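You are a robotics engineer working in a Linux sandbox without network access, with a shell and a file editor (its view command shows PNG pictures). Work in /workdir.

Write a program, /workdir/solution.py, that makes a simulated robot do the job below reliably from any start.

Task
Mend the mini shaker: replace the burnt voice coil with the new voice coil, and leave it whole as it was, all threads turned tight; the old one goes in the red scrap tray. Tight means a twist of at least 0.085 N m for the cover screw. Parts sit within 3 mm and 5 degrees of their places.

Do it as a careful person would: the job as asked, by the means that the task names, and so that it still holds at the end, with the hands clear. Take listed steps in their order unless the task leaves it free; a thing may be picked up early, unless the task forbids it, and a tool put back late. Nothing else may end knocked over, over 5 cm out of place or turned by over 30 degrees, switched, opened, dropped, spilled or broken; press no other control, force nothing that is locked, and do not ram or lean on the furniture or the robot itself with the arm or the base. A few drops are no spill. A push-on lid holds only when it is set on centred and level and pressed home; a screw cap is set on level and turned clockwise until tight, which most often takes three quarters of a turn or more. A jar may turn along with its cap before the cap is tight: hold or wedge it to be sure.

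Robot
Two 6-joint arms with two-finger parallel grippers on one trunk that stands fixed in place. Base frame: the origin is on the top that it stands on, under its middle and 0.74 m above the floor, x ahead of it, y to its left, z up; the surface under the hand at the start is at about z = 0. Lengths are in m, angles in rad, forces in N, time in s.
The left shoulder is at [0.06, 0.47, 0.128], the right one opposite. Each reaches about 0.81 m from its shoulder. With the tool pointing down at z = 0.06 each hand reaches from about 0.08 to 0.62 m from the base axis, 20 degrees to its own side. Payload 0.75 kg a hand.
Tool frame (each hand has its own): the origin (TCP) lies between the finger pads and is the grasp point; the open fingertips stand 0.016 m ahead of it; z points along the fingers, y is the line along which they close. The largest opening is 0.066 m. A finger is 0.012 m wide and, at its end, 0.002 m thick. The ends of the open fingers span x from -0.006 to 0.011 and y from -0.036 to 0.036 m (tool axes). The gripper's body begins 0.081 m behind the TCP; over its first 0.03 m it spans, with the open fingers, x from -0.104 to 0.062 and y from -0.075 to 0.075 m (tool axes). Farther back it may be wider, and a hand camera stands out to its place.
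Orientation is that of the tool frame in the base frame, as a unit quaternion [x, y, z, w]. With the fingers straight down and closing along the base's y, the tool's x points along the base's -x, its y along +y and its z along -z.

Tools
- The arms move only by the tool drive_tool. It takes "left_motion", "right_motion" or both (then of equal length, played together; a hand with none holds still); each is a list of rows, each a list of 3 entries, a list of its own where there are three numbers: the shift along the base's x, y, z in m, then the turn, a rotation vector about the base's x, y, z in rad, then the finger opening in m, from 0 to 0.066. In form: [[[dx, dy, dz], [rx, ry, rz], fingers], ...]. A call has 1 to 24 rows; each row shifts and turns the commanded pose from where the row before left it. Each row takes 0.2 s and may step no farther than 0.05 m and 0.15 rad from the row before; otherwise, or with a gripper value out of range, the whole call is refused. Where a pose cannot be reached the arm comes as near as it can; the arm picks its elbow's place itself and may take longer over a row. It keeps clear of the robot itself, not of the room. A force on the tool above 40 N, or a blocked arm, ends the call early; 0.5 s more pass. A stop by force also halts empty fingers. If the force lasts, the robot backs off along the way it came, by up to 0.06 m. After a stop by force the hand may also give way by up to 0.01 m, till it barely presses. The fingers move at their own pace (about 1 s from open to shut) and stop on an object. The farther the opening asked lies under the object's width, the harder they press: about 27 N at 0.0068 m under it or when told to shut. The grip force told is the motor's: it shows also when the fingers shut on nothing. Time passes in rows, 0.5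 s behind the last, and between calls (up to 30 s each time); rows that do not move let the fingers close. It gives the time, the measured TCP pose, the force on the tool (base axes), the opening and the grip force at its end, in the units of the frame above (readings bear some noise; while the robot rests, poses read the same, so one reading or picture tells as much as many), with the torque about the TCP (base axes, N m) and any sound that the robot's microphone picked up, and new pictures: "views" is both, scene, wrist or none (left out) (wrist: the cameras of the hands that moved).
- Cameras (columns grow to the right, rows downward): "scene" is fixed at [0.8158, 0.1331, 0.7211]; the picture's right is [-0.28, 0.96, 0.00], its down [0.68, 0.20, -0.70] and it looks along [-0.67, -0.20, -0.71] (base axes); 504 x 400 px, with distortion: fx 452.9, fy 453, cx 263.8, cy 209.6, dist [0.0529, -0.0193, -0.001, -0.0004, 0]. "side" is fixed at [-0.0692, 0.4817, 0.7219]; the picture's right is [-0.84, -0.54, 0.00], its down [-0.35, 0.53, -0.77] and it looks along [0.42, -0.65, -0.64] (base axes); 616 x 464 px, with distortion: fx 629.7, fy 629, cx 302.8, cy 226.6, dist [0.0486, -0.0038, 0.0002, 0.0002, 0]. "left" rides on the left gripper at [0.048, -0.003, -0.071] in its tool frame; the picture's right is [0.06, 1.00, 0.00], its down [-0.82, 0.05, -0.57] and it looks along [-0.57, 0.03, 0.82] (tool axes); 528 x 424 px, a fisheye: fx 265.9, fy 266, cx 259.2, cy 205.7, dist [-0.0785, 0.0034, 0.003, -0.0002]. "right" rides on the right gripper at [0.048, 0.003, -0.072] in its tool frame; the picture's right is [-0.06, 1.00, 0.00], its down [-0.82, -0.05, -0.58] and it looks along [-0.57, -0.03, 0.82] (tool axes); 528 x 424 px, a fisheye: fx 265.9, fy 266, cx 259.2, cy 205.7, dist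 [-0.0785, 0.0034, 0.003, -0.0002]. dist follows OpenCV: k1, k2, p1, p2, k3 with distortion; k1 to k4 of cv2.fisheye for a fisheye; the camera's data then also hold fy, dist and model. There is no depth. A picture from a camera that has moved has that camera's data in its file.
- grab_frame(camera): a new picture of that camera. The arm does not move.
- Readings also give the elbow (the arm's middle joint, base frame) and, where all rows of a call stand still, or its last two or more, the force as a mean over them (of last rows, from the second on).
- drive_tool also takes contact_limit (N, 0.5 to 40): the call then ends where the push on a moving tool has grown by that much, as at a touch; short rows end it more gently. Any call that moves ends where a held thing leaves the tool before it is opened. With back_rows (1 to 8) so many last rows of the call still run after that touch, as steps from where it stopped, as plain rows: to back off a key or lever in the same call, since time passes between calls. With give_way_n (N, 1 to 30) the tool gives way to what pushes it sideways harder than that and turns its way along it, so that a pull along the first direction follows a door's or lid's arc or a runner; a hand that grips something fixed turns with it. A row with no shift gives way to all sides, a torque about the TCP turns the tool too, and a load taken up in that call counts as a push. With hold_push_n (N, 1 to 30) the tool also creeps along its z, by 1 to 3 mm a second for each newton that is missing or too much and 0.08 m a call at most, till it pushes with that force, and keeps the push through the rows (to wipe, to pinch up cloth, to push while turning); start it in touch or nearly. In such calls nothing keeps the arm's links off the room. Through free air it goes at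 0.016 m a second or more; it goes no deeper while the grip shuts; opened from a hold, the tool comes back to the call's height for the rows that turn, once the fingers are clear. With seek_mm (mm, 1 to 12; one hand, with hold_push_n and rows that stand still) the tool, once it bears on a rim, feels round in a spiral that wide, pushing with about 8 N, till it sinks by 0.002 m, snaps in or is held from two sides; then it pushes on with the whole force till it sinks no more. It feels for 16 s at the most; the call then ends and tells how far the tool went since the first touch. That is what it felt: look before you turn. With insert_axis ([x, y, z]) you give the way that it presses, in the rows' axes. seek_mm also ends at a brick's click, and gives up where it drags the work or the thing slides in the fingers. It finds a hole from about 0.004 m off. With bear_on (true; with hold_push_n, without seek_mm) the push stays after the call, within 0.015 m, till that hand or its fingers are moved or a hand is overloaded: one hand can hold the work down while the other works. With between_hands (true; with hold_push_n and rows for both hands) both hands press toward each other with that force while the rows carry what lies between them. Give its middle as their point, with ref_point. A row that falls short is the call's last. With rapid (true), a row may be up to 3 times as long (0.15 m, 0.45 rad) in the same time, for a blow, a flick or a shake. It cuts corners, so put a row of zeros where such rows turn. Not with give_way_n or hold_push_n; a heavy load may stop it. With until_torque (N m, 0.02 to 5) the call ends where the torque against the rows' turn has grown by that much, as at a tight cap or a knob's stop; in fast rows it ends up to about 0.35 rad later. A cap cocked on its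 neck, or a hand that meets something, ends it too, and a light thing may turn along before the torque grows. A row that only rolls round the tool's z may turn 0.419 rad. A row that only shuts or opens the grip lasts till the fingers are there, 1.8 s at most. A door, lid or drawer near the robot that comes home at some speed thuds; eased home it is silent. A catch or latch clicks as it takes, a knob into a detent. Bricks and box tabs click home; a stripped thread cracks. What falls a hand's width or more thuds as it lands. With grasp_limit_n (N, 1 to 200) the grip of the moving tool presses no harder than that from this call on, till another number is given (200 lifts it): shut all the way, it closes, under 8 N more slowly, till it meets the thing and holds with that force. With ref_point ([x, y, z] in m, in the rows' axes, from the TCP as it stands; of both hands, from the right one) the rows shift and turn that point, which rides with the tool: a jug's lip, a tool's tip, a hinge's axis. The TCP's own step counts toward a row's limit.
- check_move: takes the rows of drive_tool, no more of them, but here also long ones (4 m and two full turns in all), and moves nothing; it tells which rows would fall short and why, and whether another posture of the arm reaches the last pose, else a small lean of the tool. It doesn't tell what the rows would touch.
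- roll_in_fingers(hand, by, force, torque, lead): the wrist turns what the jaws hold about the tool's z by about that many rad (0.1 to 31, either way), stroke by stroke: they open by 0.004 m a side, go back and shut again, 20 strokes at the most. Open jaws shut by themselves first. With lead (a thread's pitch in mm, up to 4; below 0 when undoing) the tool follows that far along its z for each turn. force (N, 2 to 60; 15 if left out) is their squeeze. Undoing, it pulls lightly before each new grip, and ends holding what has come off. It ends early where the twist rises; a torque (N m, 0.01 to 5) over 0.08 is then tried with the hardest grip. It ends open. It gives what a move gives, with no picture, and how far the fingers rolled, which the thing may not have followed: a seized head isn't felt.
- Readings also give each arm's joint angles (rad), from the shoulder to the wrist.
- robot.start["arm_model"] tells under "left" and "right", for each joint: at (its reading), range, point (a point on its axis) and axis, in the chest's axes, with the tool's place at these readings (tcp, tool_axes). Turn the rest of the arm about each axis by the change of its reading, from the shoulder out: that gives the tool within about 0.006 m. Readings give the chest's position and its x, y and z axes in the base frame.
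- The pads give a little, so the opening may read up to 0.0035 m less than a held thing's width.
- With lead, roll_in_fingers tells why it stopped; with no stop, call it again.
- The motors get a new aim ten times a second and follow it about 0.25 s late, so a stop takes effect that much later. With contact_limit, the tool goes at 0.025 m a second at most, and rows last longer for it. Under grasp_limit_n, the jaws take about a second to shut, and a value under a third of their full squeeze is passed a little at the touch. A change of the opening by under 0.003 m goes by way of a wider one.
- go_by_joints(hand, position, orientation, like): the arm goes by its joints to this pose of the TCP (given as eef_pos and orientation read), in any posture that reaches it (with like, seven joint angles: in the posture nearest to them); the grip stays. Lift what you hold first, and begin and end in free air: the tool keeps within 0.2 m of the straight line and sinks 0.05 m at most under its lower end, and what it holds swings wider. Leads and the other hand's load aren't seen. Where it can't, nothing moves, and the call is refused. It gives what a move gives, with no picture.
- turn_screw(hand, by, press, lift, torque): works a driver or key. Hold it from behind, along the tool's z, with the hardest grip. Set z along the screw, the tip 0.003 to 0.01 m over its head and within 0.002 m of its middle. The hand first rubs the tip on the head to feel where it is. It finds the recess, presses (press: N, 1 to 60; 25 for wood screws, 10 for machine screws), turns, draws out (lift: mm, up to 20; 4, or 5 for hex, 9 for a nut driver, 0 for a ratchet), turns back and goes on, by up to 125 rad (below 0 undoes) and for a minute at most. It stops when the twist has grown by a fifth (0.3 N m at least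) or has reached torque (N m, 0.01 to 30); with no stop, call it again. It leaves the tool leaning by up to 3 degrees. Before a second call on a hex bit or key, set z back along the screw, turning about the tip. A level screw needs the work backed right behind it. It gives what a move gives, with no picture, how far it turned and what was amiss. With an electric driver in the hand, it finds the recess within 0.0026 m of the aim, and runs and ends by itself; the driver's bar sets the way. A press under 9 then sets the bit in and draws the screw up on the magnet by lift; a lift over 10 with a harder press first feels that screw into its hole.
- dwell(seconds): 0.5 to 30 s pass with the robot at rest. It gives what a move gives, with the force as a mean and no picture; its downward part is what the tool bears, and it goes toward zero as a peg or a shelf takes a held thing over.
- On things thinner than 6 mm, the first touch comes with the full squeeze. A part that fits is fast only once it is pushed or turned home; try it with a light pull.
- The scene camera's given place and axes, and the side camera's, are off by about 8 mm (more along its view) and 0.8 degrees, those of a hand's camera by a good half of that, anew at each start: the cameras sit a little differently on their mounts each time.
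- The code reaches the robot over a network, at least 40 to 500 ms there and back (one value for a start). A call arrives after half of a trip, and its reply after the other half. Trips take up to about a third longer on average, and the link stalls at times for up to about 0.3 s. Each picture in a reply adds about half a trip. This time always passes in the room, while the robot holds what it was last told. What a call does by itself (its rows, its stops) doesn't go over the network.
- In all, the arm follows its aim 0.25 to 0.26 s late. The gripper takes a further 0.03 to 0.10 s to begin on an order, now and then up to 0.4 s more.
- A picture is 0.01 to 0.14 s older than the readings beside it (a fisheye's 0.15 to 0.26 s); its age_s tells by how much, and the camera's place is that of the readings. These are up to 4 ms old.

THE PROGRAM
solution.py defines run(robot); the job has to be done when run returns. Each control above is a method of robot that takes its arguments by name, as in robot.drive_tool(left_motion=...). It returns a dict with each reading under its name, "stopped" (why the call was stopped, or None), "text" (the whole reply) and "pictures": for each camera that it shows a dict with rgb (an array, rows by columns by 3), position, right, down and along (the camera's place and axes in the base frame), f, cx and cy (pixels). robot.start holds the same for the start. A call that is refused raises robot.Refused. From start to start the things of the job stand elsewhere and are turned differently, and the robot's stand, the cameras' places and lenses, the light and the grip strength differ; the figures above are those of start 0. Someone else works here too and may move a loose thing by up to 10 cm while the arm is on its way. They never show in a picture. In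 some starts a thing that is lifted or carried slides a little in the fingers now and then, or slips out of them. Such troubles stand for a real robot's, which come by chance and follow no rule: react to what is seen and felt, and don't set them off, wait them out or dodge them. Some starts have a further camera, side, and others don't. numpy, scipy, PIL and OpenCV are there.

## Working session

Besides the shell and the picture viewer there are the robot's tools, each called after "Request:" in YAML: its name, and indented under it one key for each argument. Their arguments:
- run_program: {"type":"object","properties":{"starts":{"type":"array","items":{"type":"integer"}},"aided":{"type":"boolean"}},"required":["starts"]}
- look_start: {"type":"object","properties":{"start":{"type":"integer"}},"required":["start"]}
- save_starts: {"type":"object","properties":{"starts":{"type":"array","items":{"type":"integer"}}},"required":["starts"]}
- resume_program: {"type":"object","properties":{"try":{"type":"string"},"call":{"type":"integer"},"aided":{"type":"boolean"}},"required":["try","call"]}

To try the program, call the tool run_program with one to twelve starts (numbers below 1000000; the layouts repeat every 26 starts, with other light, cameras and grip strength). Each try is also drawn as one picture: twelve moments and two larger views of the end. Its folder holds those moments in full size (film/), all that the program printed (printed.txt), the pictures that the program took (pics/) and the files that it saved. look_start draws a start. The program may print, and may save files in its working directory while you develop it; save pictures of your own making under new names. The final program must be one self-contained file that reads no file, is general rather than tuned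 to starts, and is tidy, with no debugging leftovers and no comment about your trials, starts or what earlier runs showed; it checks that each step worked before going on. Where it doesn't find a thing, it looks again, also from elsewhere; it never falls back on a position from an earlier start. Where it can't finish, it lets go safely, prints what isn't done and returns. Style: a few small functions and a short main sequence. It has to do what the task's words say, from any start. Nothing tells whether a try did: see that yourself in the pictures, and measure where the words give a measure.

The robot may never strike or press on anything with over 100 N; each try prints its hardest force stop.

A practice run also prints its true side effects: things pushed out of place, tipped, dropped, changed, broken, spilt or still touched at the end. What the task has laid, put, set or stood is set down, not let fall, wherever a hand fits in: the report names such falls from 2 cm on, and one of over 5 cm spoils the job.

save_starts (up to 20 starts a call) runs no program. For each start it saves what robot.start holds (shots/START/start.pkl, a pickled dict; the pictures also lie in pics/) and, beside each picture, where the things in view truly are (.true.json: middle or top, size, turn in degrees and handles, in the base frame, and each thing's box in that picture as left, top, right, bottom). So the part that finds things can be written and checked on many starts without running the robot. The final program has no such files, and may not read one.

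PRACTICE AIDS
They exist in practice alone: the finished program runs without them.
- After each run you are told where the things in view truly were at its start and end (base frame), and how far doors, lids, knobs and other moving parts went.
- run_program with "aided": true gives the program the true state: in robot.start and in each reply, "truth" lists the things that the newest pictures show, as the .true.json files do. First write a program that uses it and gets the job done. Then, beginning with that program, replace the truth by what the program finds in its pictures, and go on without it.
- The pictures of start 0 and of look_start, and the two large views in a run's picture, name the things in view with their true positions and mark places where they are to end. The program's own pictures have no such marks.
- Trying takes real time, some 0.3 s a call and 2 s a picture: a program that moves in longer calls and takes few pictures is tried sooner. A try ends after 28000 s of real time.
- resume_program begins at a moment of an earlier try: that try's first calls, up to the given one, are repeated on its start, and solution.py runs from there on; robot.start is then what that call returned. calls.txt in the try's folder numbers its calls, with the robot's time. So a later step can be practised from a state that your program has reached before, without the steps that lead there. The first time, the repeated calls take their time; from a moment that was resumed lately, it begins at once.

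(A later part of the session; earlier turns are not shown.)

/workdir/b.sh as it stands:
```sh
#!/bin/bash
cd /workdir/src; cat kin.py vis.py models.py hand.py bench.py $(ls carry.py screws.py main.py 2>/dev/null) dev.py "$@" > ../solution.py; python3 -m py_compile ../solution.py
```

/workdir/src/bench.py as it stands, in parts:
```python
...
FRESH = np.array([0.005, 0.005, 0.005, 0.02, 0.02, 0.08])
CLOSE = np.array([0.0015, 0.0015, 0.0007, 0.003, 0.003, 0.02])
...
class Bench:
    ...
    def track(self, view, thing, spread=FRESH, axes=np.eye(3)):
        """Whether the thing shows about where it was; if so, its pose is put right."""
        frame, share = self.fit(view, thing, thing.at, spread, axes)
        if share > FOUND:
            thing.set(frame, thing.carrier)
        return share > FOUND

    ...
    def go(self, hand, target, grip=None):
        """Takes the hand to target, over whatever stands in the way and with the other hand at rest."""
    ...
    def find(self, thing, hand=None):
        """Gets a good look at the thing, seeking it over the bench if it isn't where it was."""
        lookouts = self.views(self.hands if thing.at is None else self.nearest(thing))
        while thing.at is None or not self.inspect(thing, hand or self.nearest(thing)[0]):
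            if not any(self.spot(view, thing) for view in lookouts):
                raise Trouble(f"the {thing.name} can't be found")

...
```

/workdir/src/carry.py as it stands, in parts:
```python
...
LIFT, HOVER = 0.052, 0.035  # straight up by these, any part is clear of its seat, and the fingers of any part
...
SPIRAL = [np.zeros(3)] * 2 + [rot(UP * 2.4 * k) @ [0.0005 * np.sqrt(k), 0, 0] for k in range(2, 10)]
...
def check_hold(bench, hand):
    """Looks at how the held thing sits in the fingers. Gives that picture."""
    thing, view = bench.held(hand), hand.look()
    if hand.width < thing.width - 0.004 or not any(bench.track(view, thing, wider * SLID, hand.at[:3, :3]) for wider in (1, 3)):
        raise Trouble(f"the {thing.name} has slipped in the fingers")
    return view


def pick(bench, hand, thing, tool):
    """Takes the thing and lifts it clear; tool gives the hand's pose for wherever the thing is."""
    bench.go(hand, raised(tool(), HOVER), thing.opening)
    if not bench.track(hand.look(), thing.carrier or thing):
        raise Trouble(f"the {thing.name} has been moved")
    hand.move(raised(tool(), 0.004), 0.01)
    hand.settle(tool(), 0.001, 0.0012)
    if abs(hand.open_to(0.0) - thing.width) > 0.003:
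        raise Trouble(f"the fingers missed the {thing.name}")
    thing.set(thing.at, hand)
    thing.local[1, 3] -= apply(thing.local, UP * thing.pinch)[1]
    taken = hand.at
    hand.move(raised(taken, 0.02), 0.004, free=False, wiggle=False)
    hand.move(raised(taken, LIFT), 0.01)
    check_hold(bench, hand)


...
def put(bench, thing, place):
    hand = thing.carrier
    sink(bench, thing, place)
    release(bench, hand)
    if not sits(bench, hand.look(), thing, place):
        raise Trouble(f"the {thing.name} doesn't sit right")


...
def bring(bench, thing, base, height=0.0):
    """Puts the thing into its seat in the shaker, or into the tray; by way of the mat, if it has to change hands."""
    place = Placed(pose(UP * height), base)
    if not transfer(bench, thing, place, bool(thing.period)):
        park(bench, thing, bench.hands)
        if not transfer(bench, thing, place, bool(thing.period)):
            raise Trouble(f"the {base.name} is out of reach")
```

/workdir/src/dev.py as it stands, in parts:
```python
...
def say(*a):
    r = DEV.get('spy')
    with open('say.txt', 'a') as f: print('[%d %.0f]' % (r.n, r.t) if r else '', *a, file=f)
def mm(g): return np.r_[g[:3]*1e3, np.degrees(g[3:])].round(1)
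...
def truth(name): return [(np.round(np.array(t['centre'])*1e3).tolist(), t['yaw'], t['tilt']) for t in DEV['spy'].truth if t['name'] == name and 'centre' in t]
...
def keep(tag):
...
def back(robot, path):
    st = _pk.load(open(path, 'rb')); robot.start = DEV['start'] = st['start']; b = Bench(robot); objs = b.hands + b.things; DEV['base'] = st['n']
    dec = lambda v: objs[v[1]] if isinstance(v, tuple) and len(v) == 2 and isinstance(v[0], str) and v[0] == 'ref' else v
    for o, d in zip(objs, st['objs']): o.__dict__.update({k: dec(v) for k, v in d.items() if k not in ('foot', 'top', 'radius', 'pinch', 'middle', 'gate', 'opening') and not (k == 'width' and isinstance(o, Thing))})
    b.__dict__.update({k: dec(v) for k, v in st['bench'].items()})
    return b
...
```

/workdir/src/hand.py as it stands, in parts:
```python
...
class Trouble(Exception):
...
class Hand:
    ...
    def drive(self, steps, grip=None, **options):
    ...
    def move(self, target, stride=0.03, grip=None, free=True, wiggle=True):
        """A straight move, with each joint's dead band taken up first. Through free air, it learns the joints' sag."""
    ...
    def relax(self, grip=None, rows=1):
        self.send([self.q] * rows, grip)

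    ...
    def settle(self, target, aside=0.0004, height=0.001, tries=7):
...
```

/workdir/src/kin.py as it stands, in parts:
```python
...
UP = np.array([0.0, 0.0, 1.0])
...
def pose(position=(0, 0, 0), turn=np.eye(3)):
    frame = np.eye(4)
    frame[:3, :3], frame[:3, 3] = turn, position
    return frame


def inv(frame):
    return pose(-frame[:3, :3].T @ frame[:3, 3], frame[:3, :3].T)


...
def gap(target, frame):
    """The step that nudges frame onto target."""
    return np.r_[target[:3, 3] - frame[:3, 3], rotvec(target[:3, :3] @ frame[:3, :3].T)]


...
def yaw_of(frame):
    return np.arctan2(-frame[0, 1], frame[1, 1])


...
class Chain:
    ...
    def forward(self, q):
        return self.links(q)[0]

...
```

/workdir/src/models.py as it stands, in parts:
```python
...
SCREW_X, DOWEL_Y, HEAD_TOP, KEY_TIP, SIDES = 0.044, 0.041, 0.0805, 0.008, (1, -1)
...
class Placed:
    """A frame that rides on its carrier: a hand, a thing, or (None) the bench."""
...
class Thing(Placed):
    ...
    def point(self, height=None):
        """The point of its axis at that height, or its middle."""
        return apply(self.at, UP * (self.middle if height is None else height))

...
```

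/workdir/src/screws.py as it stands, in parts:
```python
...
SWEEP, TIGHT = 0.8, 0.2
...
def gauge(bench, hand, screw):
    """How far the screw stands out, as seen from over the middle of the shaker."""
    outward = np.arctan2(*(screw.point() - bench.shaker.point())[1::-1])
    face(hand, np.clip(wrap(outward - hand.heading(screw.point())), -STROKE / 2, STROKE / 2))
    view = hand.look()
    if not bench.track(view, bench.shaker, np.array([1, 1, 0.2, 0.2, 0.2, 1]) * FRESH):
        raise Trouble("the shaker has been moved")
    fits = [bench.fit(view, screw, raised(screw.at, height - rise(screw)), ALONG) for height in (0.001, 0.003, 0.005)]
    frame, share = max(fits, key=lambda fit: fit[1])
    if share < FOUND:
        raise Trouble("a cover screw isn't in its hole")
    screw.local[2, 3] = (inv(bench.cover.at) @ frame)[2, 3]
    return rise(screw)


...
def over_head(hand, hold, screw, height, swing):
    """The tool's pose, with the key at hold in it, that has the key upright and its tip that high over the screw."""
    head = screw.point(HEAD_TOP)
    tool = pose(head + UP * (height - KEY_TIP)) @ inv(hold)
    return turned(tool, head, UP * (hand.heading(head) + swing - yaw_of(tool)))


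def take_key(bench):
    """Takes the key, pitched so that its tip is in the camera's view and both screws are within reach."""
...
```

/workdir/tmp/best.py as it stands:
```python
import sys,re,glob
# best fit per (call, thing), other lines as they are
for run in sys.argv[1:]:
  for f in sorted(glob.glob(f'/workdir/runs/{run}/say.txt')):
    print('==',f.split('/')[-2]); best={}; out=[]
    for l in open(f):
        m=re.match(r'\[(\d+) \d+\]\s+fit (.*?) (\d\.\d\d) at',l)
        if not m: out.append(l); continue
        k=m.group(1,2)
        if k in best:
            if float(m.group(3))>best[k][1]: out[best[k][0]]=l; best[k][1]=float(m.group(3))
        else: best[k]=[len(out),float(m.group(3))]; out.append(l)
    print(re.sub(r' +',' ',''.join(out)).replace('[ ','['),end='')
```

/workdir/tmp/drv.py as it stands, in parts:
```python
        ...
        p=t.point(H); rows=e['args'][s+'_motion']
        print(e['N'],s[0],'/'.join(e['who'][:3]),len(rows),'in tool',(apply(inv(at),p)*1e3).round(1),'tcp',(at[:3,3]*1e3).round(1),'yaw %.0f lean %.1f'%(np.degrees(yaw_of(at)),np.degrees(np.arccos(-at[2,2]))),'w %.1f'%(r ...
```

Request:
run_program:
  starts: [11]

```text
start 11: the program ran to its end; ended at 117 s after 83 calls; force stops 0; side effects: none; picture: runs/031_start11/film.png
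truly, at the start (base frame, m): mini shaker body middle [0.318, 0.073, 0.038], turned -94.0 degrees; new voice coil middle [0.385, -0.199, 0.039], turned 164.0 degrees; shaker cover middle [0.318, 0.073, 0.079], turned -94.0 degrees; cover screw middle [0.321, 0.117, 0.07], turned -94.0 degrees; cover screw middle [0.316, 0.029, 0.07], turned -94.0 degrees; burnt voice coil middle [0.318, 0.073, 0.074], turned -94.0 degrees; red scrap tray top [0.3, 0.374, 0.004], turned -97.0 degrees; red lead middle [0.412, -0.47, 0.003]; yellow lead middle [0.412, -0.494, 0.003]; green lead middle [0.412, -0.518, 0.003]; blue lead middle [0.412, -0.542, 0.003]; white lead middle [0.412, -0.566, 0.003]; red shop towel middle [0.57, 0.406, 0.023], its own corners [[0.642, 0.394, 0.011], [0.627, 0.324, 0.001], [0.598, 0.349, 0.02], [0.526, 0.506, 0.001]], 21% lying open; t-handle hex key middle [0.305, -0.265, 0.059], turned -38.0 degrees; red scrap tray middle [0.3, 0.374, 0.015], turned -97.0 degrees; orange t-shirt middle [0.571, -0.327, 0.03], its own corners (two of the hem, then the upper outer ends) [[0.539, -0.338, 0.009], [0.565, -0.345, 0.001], [0.629, -0.413, 0.001], [0.544, -0.227, 0.002]], the middle of its top edge [0.615, -0.31, 0.002], 22% lying open
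truly, at the end (base frame, m): mini shaker body middle [0.318, 0.073, 0.038], turned -94.0 degrees; new voice coil middle [0.385, -0.199, 0.039], turned 164.0 degrees; shaker cover middle [0.318, 0.073, 0.079], turned -94.0 degrees; cover screw middle [0.321, 0.117, 0.07], turned -94.0 degrees; cover screw middle [0.316, 0.029, 0.07], turned -94.0 degrees; burnt voice coil middle [0.318, 0.073, 0.074], turned -94.0 degrees; red scrap tray top [0.3, 0.374, 0.004], turned -97.0 degrees; t-handle hex key middle [0.305, -0.265, 0.059], turned -38.0 degrees; red plug middle [0.169, -0.472, 0.007], turned 90.0 degrees; yellow plug middle [0.169, -0.496, 0.007], turned 90.0 degrees; shaker leaflet middle [0.548, 0.002, 0.133], turned -91.0 degrees; green plug middle [0.169, -0.52, 0.007], turned 90.0 degrees; blue plug middle [0.169, -0.54, 0.007], turned -90.0 degrees; white plug middle [0.169, -0.568, 0.007], turned 90.0 degrees; spares board middle [0.314, -0.221, 0.02], turned -128.0 degrees; red lead middle [0.412, -0.47, 0.003]
```

```bash
cd /workdir && cat runs/031_start11/say.txt | sed 's/^\[[0-9 ]*\]//'
```

```text
 hold w0.00
    q2 [-0.1 -0.1 -0.6 -0.7]
    q3 [0.1 0.3 1.7 1.8]
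    q4 [0.1 0.1 0.1 0.1]
    q5 [0.1 0.3 0.1 0.2]
 pitch +-20 w0.00
    q2 [-1.2 -1.3 -2.2 -1.8 -2.  -2.3]
    q3 [5.2 5.  5.3 8.9 8.9 9.2]
    q4 [1.9 4.  5.9 3.9 3.9 3.9]
    q5 [ 6.  -0.1 10.5 12.9 -1.1 -2.7]
 hold w0.03
    q2 [-2.7 -2.9 -3.1 -4. ]
    q3 [8.2 8.4 8.3 8.7]
    q4 [3.9 3.9 3.8 3.9]
    q5 [5.6 2.  2.  6.8]
 pitch +-20 w0.03
    q2 [-4.  -4.  -4.  -4.2 -4.6 -4.4]
    q3 [6.2 6.2 5.9 6.8 6.5 7.1]
    q4 [2. 4. 4. 4. 2. 2.]
    q5 [7.1 0.1 6.9 5.9 1.9 2.3]
 hold w0.12
    q2 [-4.4 -4.5 -4.5 -4.5]
    q3 [10.9 10.9 10.7  7. ]
    q4 [0.2 4.1 2.  0.3]
    q5 [0.1 2.2 0.  6.2]
 pitch +-20 w0.12
    q2 [-4.8 -4.5 -5.  -5.5 -5.8 -5. ]
    q3 [5.5 3.9 5.  6.9 3.5 5.2]
    q4 [2.1 2.1 4.2 2.1 3.7 1.7]
    q5 [2.  2.2 5.7 9.2 9.  3.9]
 ramp w.03
    q2 [-5.3 -5.3 -5.  -5.3 -5.1 -5.6 -5.6 -5.6 -5.2 -5.7 -5.1 -4.4]
    q3 [5.5 8.6 7.5 6.8 4.3 4.2 5.8 5.6 4.  3.8 2.  2.1]
    q4 [1.8 1.8 1.8 1.8 5.6 3.7 3.7 3.7 3.6 3.6 3.6 3.6]
    q5 [ 5.8  8.8 14.5 23.  28.3 23.5 14.2 14.  11.2  7.2  4.1 -2.7]
 ramp w.12
    q2 [-4.9 -5.5 -5.2 -5.3 -5.2 -5.1 -5.1 -5.4 -5.5 -5.3 -5.9 -5.6]
    q3 [5.6 7.  5.8 5.6 6.8 6.8 6.9 6.8 5.7 5.8 5.2 4. ]
    q4 [3.6 3.7 3.6 5.5 5.5 1.5 1.7 3.7 3.6 3.7 3.7 1.9]
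    q5 [ 7.2 11.3 18.  19.8 19.9 17.9 15.9 13.  11.1  7.   3.9  0.3]
 ramp q4 w.12
    q2 [-5.4 -5.1 -5.1 -5.2 -5.1 -4.9 -4.6 -4.6 -4.7 -4.5 -5.1 -4.5]
    q3 [3.7 2.3 3.8 3.9 3.9 1.7 3.8 3.5 4.  3.8 2.3 0.3]
    q4 [ 8.6 11.8 15.7 18.8 24.6 17.8 15.6 10.6  6.8  5.6  1.8 -1.4]
    q5 [ 6.9  7.3  5.9  7.  11.  10.7  6.2  5.9  7.4  9.1  9.3  7.6]
 ramp q3 w.12
    q2 [-4.7 -4.9 -4.7 -4.4 -4.4 -4.6 -4.5 -4.7 -5.6 -5.4 -4.3 -5.2]
    q3 [ 5.5 10.4 10.9 20.8 20.7 17.5 17.6 17.5 10.5  5.5  2.2 -2.9]
    q4 [5.7 5.6 3.8 3.8 3.8 5.6 3.7 3.8 3.6 5.6 1.8 1.8]
    q5 [ 6.9  6.   6.3  4.   4.   8.9  1.9 -1.   6.9  5.8  2.3  6.2]
 END cpu 0
```

```bash
cd /workdir && grep KEPT runs/030_start11/say.txt runs/030_start4/say.txt && sed -i 's/if abs(hand.open_to(0.0) - thing.width) > 0.003:/if not -0.003 < hand.open_to(0.0) - thing.width < 0.005:/' src/carry.py && cat > src/t5.py <<'E'
def sink(bench, thing, place):
    hand, base, gate = thing.carrier, place.carrier, thing.gate
    aim = lambda height, aside=np.zeros(3): pose(aside + UP * height) @ place.at @ inv(thing.local)
    def look(spread):
        view = check_hold(bench, hand)
        if base and not bench.track(view, base, spread):
            raise Trouble(f"the {base.name} has been moved")
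    bench.go(hand, aim(LIFT)); look(FRESH)
    hand.move(aim(gate + 0.007), 0.01); look(CLOSE)
    hand.move(aim(gate + 0.003), 0.01)
    hand.settle(aim(gate + 0.003, np.array([.0015, .001, 0])), 0.0005, 0.002)
    for k in range(4):
        say('BEFORE', mm(gap(thing.at, place.at)))
        hand.drive([np.zeros(6)] * 2, hold_push_n=4, seek_mm=3, insert_axis=[0, 0, -1])
        say('TEXT', [l for l in hand.reply['text'].split('\n') if not l.startswith(('left_', 'right_', 'chest'))], hand.reply[hand.side + '_contact_force'])
        say('AFTER', mm(gap(thing.at, place.at)))
        hand.command = hand.chain.forward(hand.q + hand.sag)
        look(CLOSE)
        say('SEEN', mm(gap(thing.at, place.at)))
        if gap(thing.at, place.at)[2] < .0025: break
    hand.relax(); say('relaxed slack', hand.slack * 1e3, mm(gap(thing.at, place.at)))
@dev
def run(robot):
    b = back(robot, '/workdir/runs/030_start11/state_empty.pkl')
    bring(b, b.new_coil, b.shaker)
    bring(b, b.ring, b.shaker)
    bring(b, b.cover, b.shaker)
E
./b.sh t5.py
```

```text
runs/030_start11/say.txt:[53 106] KEPT surveyed 53
runs/030_start11/say.txt:[199 349] KEPT undone 199
runs/030_start11/say.txt:[269 441] KEPT open 269
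runs/030_start11/say.txt:[301 486] KEPT empty 301
runs/030_start11/say.txt:[417 630] KEPT coil 417
runs/030_start11/say.txt:[493 722] KEPT ring 493
runs/030_start11/say.txt:[595 838] KEPT closed 595
runs/030_start11/say.txt:[726 1048] KEPT in 726
runs/030_start4/say.txt:[51 99] KEPT surveyed 51
runs/030_start4/say.txt:[202 342] KEPT undone 202
runs/030_start4/say.txt:[273 429] KEPT open 273
runs/030_start4/say.txt:[311 480] KEPT empty 311
runs/030_start4/say.txt:[363 541] KEPT coil 363
runs/030_start4/say.txt:[452 632] KEPT ring 452
runs/030_start4/say.txt:[507 692] KEPT closed 507
```

Request:
resume_program:
  try: "030_start11"
  call: 301

```text
start 11: the program ran to its end; ended at 664 s after 73 calls; force stops 0; side effects: none; picture: runs/032_start11/film.png
truly, at the start (base frame, m): mini shaker body middle [0.318, 0.073, 0.038], turned -94.0 degrees; new voice coil middle [0.385, -0.199, 0.039], turned 164.0 degrees; shaker cover middle [0.318, 0.073, 0.079], turned -94.0 degrees; cover screw middle [0.321, 0.117, 0.07], turned -94.0 degrees; cover screw middle [0.316, 0.029, 0.07], turned -94.0 degrees; burnt voice coil middle [0.318, 0.073, 0.074], turned -94.0 degrees; red scrap tray top [0.3, 0.374, 0.004], turned -97.0 degrees; red lead middle [0.412, -0.47, 0.003]; yellow lead middle [0.412, -0.494, 0.003]; green lead middle [0.412, -0.518, 0.003]; blue lead middle [0.412, -0.542, 0.003]; white lead middle [0.412, -0.566, 0.003]; red shop towel middle [0.57, 0.406, 0.023], its own corners [[0.642, 0.394, 0.011], [0.627, 0.324, 0.001], [0.598, 0.349, 0.02], [0.526, 0.506, 0.001]], 21% lying open; t-handle hex key middle [0.305, -0.265, 0.059], turned -38.0 degrees; red scrap tray middle [0.3, 0.374, 0.015], turned -97.0 degrees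; orange t-shirt middle [0.571, -0.327, 0.03], its own corners (two of the hem, then the upper outer ends) [[0.539, -0.338, 0.009], [0.565, -0.345, 0.001], [0.629, -0.413, 0.001], [0.544, -0.227, 0.002]], the middle of its top edge [0.615, -0.31, 0.002], 22% lying open
truly, at the end (base frame, m): mini shaker body middle [0.318, 0.074, 0.038], turned -93.0 degrees; new voice coil middle [0.318, 0.074, 0.074], turned 130.0 degrees; flexure ring middle [0.321, 0.073, 0.108], turned -95.0 degrees; shaker cover middle [0.169, 0.187, 0.012], turned -107.0 degrees; cover screw middle [0.181, 0.229, 0.011], turned 91.0 degrees; cover screw middle [0.157, 0.145, 0.011], turned 134.0 degrees; burnt voice coil middle [0.3, 0.374, 0.035], turned -60.0 degrees; red scrap tray top [0.301, 0.374, 0.004], turned -97.0 degrees; shaker leaflet middle [0.548, 0.002, 0.133], turned -91.0 degrees; t-handle hex key middle [0.305, -0.265, 0.059], turned -38.0 degrees; red plug middle [0.169, -0.472, 0.007], turned 90.0 degrees; yellow plug middle [0.169, -0.496, 0.007], turned 90.0 degrees; green plug middle [0.169, -0.52, 0.007], turned 90.0 degrees; blue plug middle [0.169, -0.54, 0.007], turned -90.0 degrees; white plug middle [0.169, -0.568, 0.007], turned 90.0 degrees; spares board middle [0.314, -0.221, 0.02], turned -128.0 degrees
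on.py", line 1291, in run
    try: main(Spy(robot))
         ~~~~^^^^^^^^^^^^
  File "solution.py", line 1332, in run
    bring(b, b.ring, b.shaker)
    ~~~~~^^^^^^^^^^^^^^^^^^^^^
  File "solution.py", line 1098, in bring
    if not transfer(bench, thing, place, bool(thing.period)):
           ~~~~~~~~^^^^^^^^^^^^^^^^^^^^^^^^^^^^^^^^^^^^^^^^^
  File "solution.py", line 1085, in transfer
    put(bench, thing, place)
    ~~~^^^^^^^^^^^^^^^^^^^^^
  File "solution.py", line 1044, in put
    raise Trouble(f"the {thing.name} doesn't sit right")
<run_path>.Trouble: the flexure ring doesn't sit right
```

```bash
cd /workdir; python3 tmp/best.py '032_start11' | cut -c1-420
```

```text
== 032_start11
[0 0] plan new coil -> ('right', array([2.3 , 0.4 , -0.58]))
[4 495] fit shaker 0.78 at [321. 79.8 38. ] yaw 87 tilt 0.1 moved [-0.7 0.8 -0. 0.1 0.1 0. ]
[7 499] fit new coil 0.81 at [387.7 -193.9 40.8] yaw 0 tilt 0.3 moved [-0.3 -1. 1.4 0.2 -0.2 0. ]
[11 508] fit new coil 0.87 at [388.6 -194.2 37.2] yaw 0 tilt 0.2 moved [0.9 -0.2 -3.6 0.4 0.3 0. ]
[21 522] fit new coil 0.63 at [386.7 -193.4 86.6] yaw 0 tilt 3.1 moved [-1.3 1.5 -0.3 -2.6 -2.1 -0.1]
[21 522] pick new coil -> None
[25 530] fit new coil 0.83 at [322.2 76.4 121.4] yaw -34 tilt 2.6 moved [0.1 -0.9 -0.3 3.1 0.4 0. ]
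[25 530] fit shaker 0.82 at [320.8 79.2 37.8] yaw 87 tilt 0.3 moved [-0.2 -0.5 -0.1 0.2 -0.1 -0.1]
[27 532] fit new coil 0.78 at [320.3 80. 101.5] yaw -33 tilt 0.7 moved [0. -0.1 -0. -0.1 -0.1 0. ]
[27 532] fit shaker 0.76 at [320.5 79.5 38. ] yaw 87 tilt 0.3 moved [-0.3 0.3 0.2 0. 0. 0. ]
[30 536] BEFORE [2.5 1.6 22.1 0.3 -0.6 -0.4]
[31 543] STOPPED stopped in row 2 (right hand): it sank and bears again, or is held from two sides; the commanded pose is now the measured one
[31 543] TEXT ['time: 543.4', "right joints allow a turn about the tool's z of: [3.665, -2.269]", 'the right tool went since the first touch: [-0.0013, 0.0, -0.0183]', 'stopped in row 2 (right hand): it sank and bears again, or is held from two sides; the commanded pose is now the measured one'] [-2.7, -5.2, -0.7]
[31 543] AFTER [1.4 4.5 0.5 1.6 -0.9 0.1]
[32 543] fit new coil 0.77 at [320.2 80.2 73.5] yaw -33 tilt 2.3 moved [-0. -1. 0.2 -3.8 -0. -0.3]
[32 543] fit shaker 0.68 at [320.2 79.5 38.1] yaw 87 tilt 0.3 moved [-0.3 0. 0.1 -0. -0. -0. ]
[32 543] SEEN [1.3 -2. 0.5 -2.2 -1. -0.1]
[33 545] relaxed slack [0.82 -2.68 5.16 -1.4 -2.21 -0.27] [1.7 -1.4 0.6 -2.1 -0.9 -0.1]
[36 548] fit new coil 0.92 at [320.7 79.5 72.6] yaw -33 tilt 0.3 moved [-0. -1.2 -1. 1.8 0.8 0.1]
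[36 548] fit shaker 0.75 at [320.7 79.2 37.9] yaw 87 tilt 0.3 moved [0.4 -0.3 -0.2 0. -0.1 0.2]
[36 548] sits new coil -> True
[36 548] plan flexure ring -> ('left', array([-1.31, 0. , 0.35]))
[40 559] fit shaker 0.90 at [321.7 79. 37.7] yaw 87 tilt 0.2 moved [1. -0.2 -0.2 -0.3 0.1 -0.2]
[42 562] fit flexure ring 0.86 at [195.5 -27.7 10.8] yaw 67 tilt 0.0 moved [0.3 0.4 0.2 -0.1 0.1 -0.3]
[44 564] fit flexure ring 0.86 at [195. -27.9 10.4] yaw 67 tilt 0.1 moved [-0.5 -0.2 -0.5 -0. -0.1 0.2]
[51 575] fit flexure ring 0.79 at [197.6 -30.8 58.2] yaw 67 tilt 0.4 moved [-0.2 0.5 0.2 -0.1 -0. -0.6]
[51 575] pick flexure ring -> None
[55 580] fit flexure ring 0.76 at [321.7 76.9 123.9] yaw 85 tilt 0.6 moved [0. 0. -0.1 -0.2 -0.1 -2.3]
[55 580] fit shaker 0.85 at [321.5 79. 37.8] yaw 87 tilt 0.2 moved [-0.2 -0. 0.1 0. -0. -0.1]
[57 582] fit flexure ring 0.76 at [320.4 77.7 120.2] yaw 86 tilt 0.1 moved [-0. -0. -0. 0.1 -0. -1.1]
[57 582] fit shaker 0.81 at [321.7 78.8 37.9] yaw 87 tilt 0.2 moved [0.2 -0.2 0.1 -0. -0. 0.2]
[61 588] BEFORE [1.7 1.5 43.6 0.2 -0.1 0.2]
[62 606] TEXT ['time: 606.0', "left joints allow a turn about the tool's z of: [3.142, -2.967]", 'the left tool went since the first touch: [-0.0003, 0.0007, 0.0]'] [-1.4, 1.7, 5.3]
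[62 606] AFTER [4.5 -2.4 41.5 -1.2 -1. -0.3]
[63 606] fit flexure ring 0.73 at [324.7 77.7 113.4] yaw 86 tilt 1.2 moved [-0.1 0.1 0.1 0.5 0.3 -0.7]
[63 606] fit shaker 0.80 at [321.4 79.1 37.9] yaw 87 tilt 0.2 moved [-0.2 0.2 0. 0. 0. -0.1]
[63 606] SEEN [4.4 -2.3 41.4 -0.7 -0.8 -0.9]
[63 606] BEFORE [4.4 -2.3 41.4 -0.7 -0.8 -0.9]
[64 624] TEXT ['time: 623.5', "left joints allow a turn about the tool's z of: [3.142, -2.967]", 'the left tool went since the first touch: [0.0002, 0.0005, -0.0001]'] [4.3, -5.8, 9.4]
[64 624] AFTER [5. -2.2 41.2 -1. -0.9 -1. ]
[65 624] fit flexure ring 0.74 at [325.3 77.7 113.3] yaw 85 tilt 0.8 moved [-0. 0. 0. 0.6 0.5 -0.8]
[65 624] fit shaker 0.80 at [321.7 78.9 38. ] yaw 87 tilt 0.2 moved [0.3 -0.1 0.1 0. -0. -0.3]
[65 624] SEEN [4.3 -1.8 41.2 -0.4 -0.4 -1.8]
[65 624] BEFORE [4.3 -1.8 41.2 -0.4 -0.4 -1.8]
[66 641] TEXT ['time: 640.9', "left joints allow a turn about the tool's z of: [3.142, -2.967]", 'the left tool went since the first touch: [-0.0008, 0.0006, 0.0001]'] [-1.4, 3.0, 4.4]
[66 641] AFTER [2.9 0.3 41.2 0.1 -0.2 -2.4]
[67 641] fit flexure ring 0.74 at [324.2 78.6 113.4] yaw 85 tilt 0.4 moved [0. -0. 0. 0.1 0.1 0.3]
[67 641] fit shaker 0.80 at [321.4 79. 38. ] yaw 87 tilt 0.2 moved [-0.3 0.1 -0. 0. 0. 0.2]
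[67 641] SEEN [3.2 -0.3 41.3 0.1 -0.3 -2.4]
[67 641] BEFORE [3.2 -0.3 41.3 0.1 -0.3 -2.4]
[68 659] TEXT ['time: 658.9', "left joints allow a turn about the tool's z of: [3.142, -2.967]", 'the left tool went since the first touch: [-0.0005, 0.0008, -0.0001]'] [-5.8, 8.5, 1.3]
[68 659] AFTER [2.1 0.7 41.5 0.3 0.2 -0.8]
[69 659] fit flexure ring 0.71 at [323.8 78.5 113.3] yaw 86 tilt 0.4 moved [-0. -0. 0. 0.1 -0.1 -0.1]
[69 659] fit shaker 0.81 at [321.8 78.3 37.8] yaw 87 tilt 0.2 moved [0.4 -0.7 -0.2 -0. -0. 0.2]
[69 659] SEEN [2.1 0.7 41.4 0.5 -0. -1.1]
[70 660] relaxed slack [0.79 1.15 -1.55 -1.35 -0.8 13.14] [1.8 1.3 41.4 0.5 0.1 -1.8]
[73 664] fit flexure ring 0.20 at [322.6 79. 112.5] yaw 88 tilt 0.6 moved [-1. -0. -0.9 0. 0.6 2.6]
[73 664] sits flexure ring -> False
[73 664] Traceback (most recent call last):
 File "solution.py", line 1291, in run
 try: main(Spy(robot))
 ~~~~^^^^^^^^^^^^
 File "solution.py", line 1332, in run
 bring(b, b.ring, b.shaker)
 ~~~~~^^^^^^^^^^^^^^^^^^^^^
 File "solution.py", line 1098, in bring
 if not transfer(bench, thing, place, bool(thing.period)):
 ~~~~~~~~^^^^^^^^^^^^^^^^^^^^^^^^^^^^^^^^^^^^^^^^^
 File "solution.py", line 1085, in transfer
 put(bench, thing, place)
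 ~~~^^^^^^^^^^^^^^^^^^^^^
 File "solution.py", line 1044, in put
 raise Trouble(f"the {thing.name} doesn't sit right")
<run_path>.Trouble: the flexure ring doesn't sit right

[73 664] END cpu 5
```

```bash
cd /workdir && cat > src/t6.py <<'E'
def tighten(bench, screw):
    key, hand = bench.key, bench.key.carrier
    aim = lambda height, swing, aside=np.zeros(3): pose(aside) @ over_head(hand, key.local, screw, height, swing)
    tip = lambda: key.point(KEY_TIP)[2] - screw.point(HEAD_TOP)[2]
    rel = lambda: ((key.point(KEY_TIP) - screw.point(HEAD_TOP)) * 1e3).round(1)
    bench.go(hand, aim(0.02, SWEEP))
    for aside in SPIRAL[:3]:
        for height, spread in ((0.012, FRESH), (0.004, CLOSE)):
            hand.move(aim(height, SWEEP, aside), 0.01)
            if not bench.track(check_hold(bench, hand), bench.shaker, spread):
                raise Trouble("the shaker has been moved")
        say('TRUE', truth('cover screw'), truth('t-handle hex key'))
        hand.settle(aim(0.002, SWEEP, aside), 0.0005, 0.0015)
        say('SETTLED', rel(), 'tw', hand.twist)
        for swing in np.linspace(SWEEP, -SWEEP, 21):
            hand.move(aim(tip() - 0.0015, swing, aside), free=False, wiggle=False)
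            say('  sw %.2f' % swing, rel(), 'yaw %.1f' % np.degrees(yaw_of(hand.at)), 'T', hand.reply[hand.side + '_wrist_torque'], 'slack', (hand.slack * 1e3).round())
            if hand.twist > TIGHT:
                break
        done = hand.twist > TIGHT and tip() < -0.002
        check_hold(bench, hand); say('END', rel(), truth('cover screw'), truth('t-handle hex key'))
        hand.move(aim(tip(), swing + 0.08), free=False, wiggle=False)
        hand.move(aim(0.012, swing + 0.08), 0.004, free=False)
        if done:
            return
@dev
def run(robot):
    b = back(robot, '/workdir/runs/030_start4/state_surveyed.pkl')
    take_key(b); keep('key')
    b.find(b.shaker, b.left) if 0 else None
    for s in b.screws: tighten(b, s)
    put(b, b.key, Placed(np.eye(4), b.holder))
E
./b.sh t6.py
```

```text
(no output)
```

Request:
resume_program:
  try: "030_start4"
  call: 51
  aided: true

```text
start 4: the program ran to its end; ended at 381 s after 214 calls; force stops 0; side effects: ms key is still touched; picture: runs/033_start4/film.png
truly, at the start (base frame, m): mini shaker body middle [0.286, -0.109, 0.038], turned -123.0 degrees; new voice coil middle [0.375, -0.261, 0.031], turned -23.0 degrees; flexure ring middle [0.286, -0.109, 0.072], turned -123.0 degrees; shaker cover middle [0.286, -0.109, 0.079], turned -123.0 degrees; cover screw middle [0.31, -0.072, 0.07], turned -123.0 degrees; cover screw middle [0.262, -0.146, 0.07], turned -123.0 degrees; burnt voice coil middle [0.286, -0.109, 0.074], turned -123.0 degrees; red scrap tray top [0.365, 0.165, 0.004], turned -121.0 degrees; red scrap tray middle [0.365, 0.165, 0.015], turned -121.0 degrees; t-handle hex key middle [0.376, -0.424, 0.059], turned 14.0 degrees; spares board middle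 [0.347, -0.39, 0.02], turned -76.0 degrees; shaker leaflet middle [0.587, -0.033, 0.133], turned -82.0 degrees; orange t-shirt middle [0.621, -0.427, 0.03], its own corners (two of the hem, then the upper outer ends) [[0.589, -0.438, 0.009], [0.614, -0.445, 0.001], [0.679, -0.513, 0.001], [0.594, -0.327, 0.002]], the middle of its top edge [0.664, -0.41, 0.002], 22% lying open; red shop towel middle [0.62, 0.306, 0.023], its own corners [[0.692, 0.294, 0.011], [0.677, 0.224, 0.001], [0.648, 0.249, 0.02], [0.576, 0.405, 0.001]], 21% lying open; blue shop towel middle [0.35, 0.438, 0.016], its own corners [[0.361, 0.476, 0.001], [0.429, 0.432, 0.019], [0.403, 0.453, 0.019], [0.229, 0.484, 0.001]], 29% lying open; red lead middle [0.462, -0.571, 0.003]
truly, at the end (base frame, m): mini shaker body middle [0.286, -0.109, 0.038], turned -123.0 degrees; new voice coil middle [0.375, -0.261, 0.031], turned -23.0 degrees; shaker cover middle [0.286, -0.109, 0.079], turned -123.0 degrees; cover screw middle [0.31, -0.072, 0.07], turned -123.0 degrees; cover screw middle [0.262, -0.146, 0.07], turned -123.0 degrees; burnt voice coil middle [0.286, -0.109, 0.074], turned -123.0 degrees; red scrap tray top [0.365, 0.165, 0.004], turned -121.0 degrees; t-handle hex key middle [0.375, -0.423, 0.111], turned 15.0 degrees; spares board middle [0.347, -0.39, 0.02], turned -76.0 degrees; red lead middle [0.462, -0.571, 0.003]; yellow lead middle [0.462, -0.595, 0.003]; red plug middle [0.219, -0.572, 0.007], turned 90.0 degrees; green lead middle [0.462, -0.618, 0.003]; blue shop towel middle [0.35, 0.438, 0.016], its own corners [[0.361, 0.476, 0.001], [0.429, 0.432, 0.019], [0.403, 0.453, 0.019], [0.229, 0.484, 0.001]], 29% lying open; orange t-shirt middle [0.621, -0.427, 0.03],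 its own corners (two of the hem, then the upper outer ends) [[0.589, -0.438, 0.009], [0.614, -0.445, 0.001], [0.679, -0.513, 0.001], [0.594, -0.327, 0.002]], the middle of its top edge [0.664, -0.41, 0.002], 22% lying open; blue lead middle [0.462, -0.642, 0.003]
ey, Placed(np.eye(4), b.holder))
    ~~~^^^^^^^^^^^^^^^^^^^^^^^^^^^^^^^^^^^^^^^
  File "solution.py", line 1041, in put
    sink(bench, thing, place)
    ~~~~^^^^^^^^^^^^^^^^^^^^^
  File "solution.py", line 1300, in g
    r = f(*a, **k); say(name, *[x.name for x in a if isinstance(x, Thing)], '->', r if name != 'plan' or r is None else (r[0].side, np.round(r[1:], 2))); return r
  File "solution.py", line 1015, in sink
    look(FRESH)
    ~~~~^^^^^^^
  File "solution.py", line 1012, in look
    raise Trouble(f"the {base.name} has been moved")
<run_path>.Trouble: the key's holder has been moved
```

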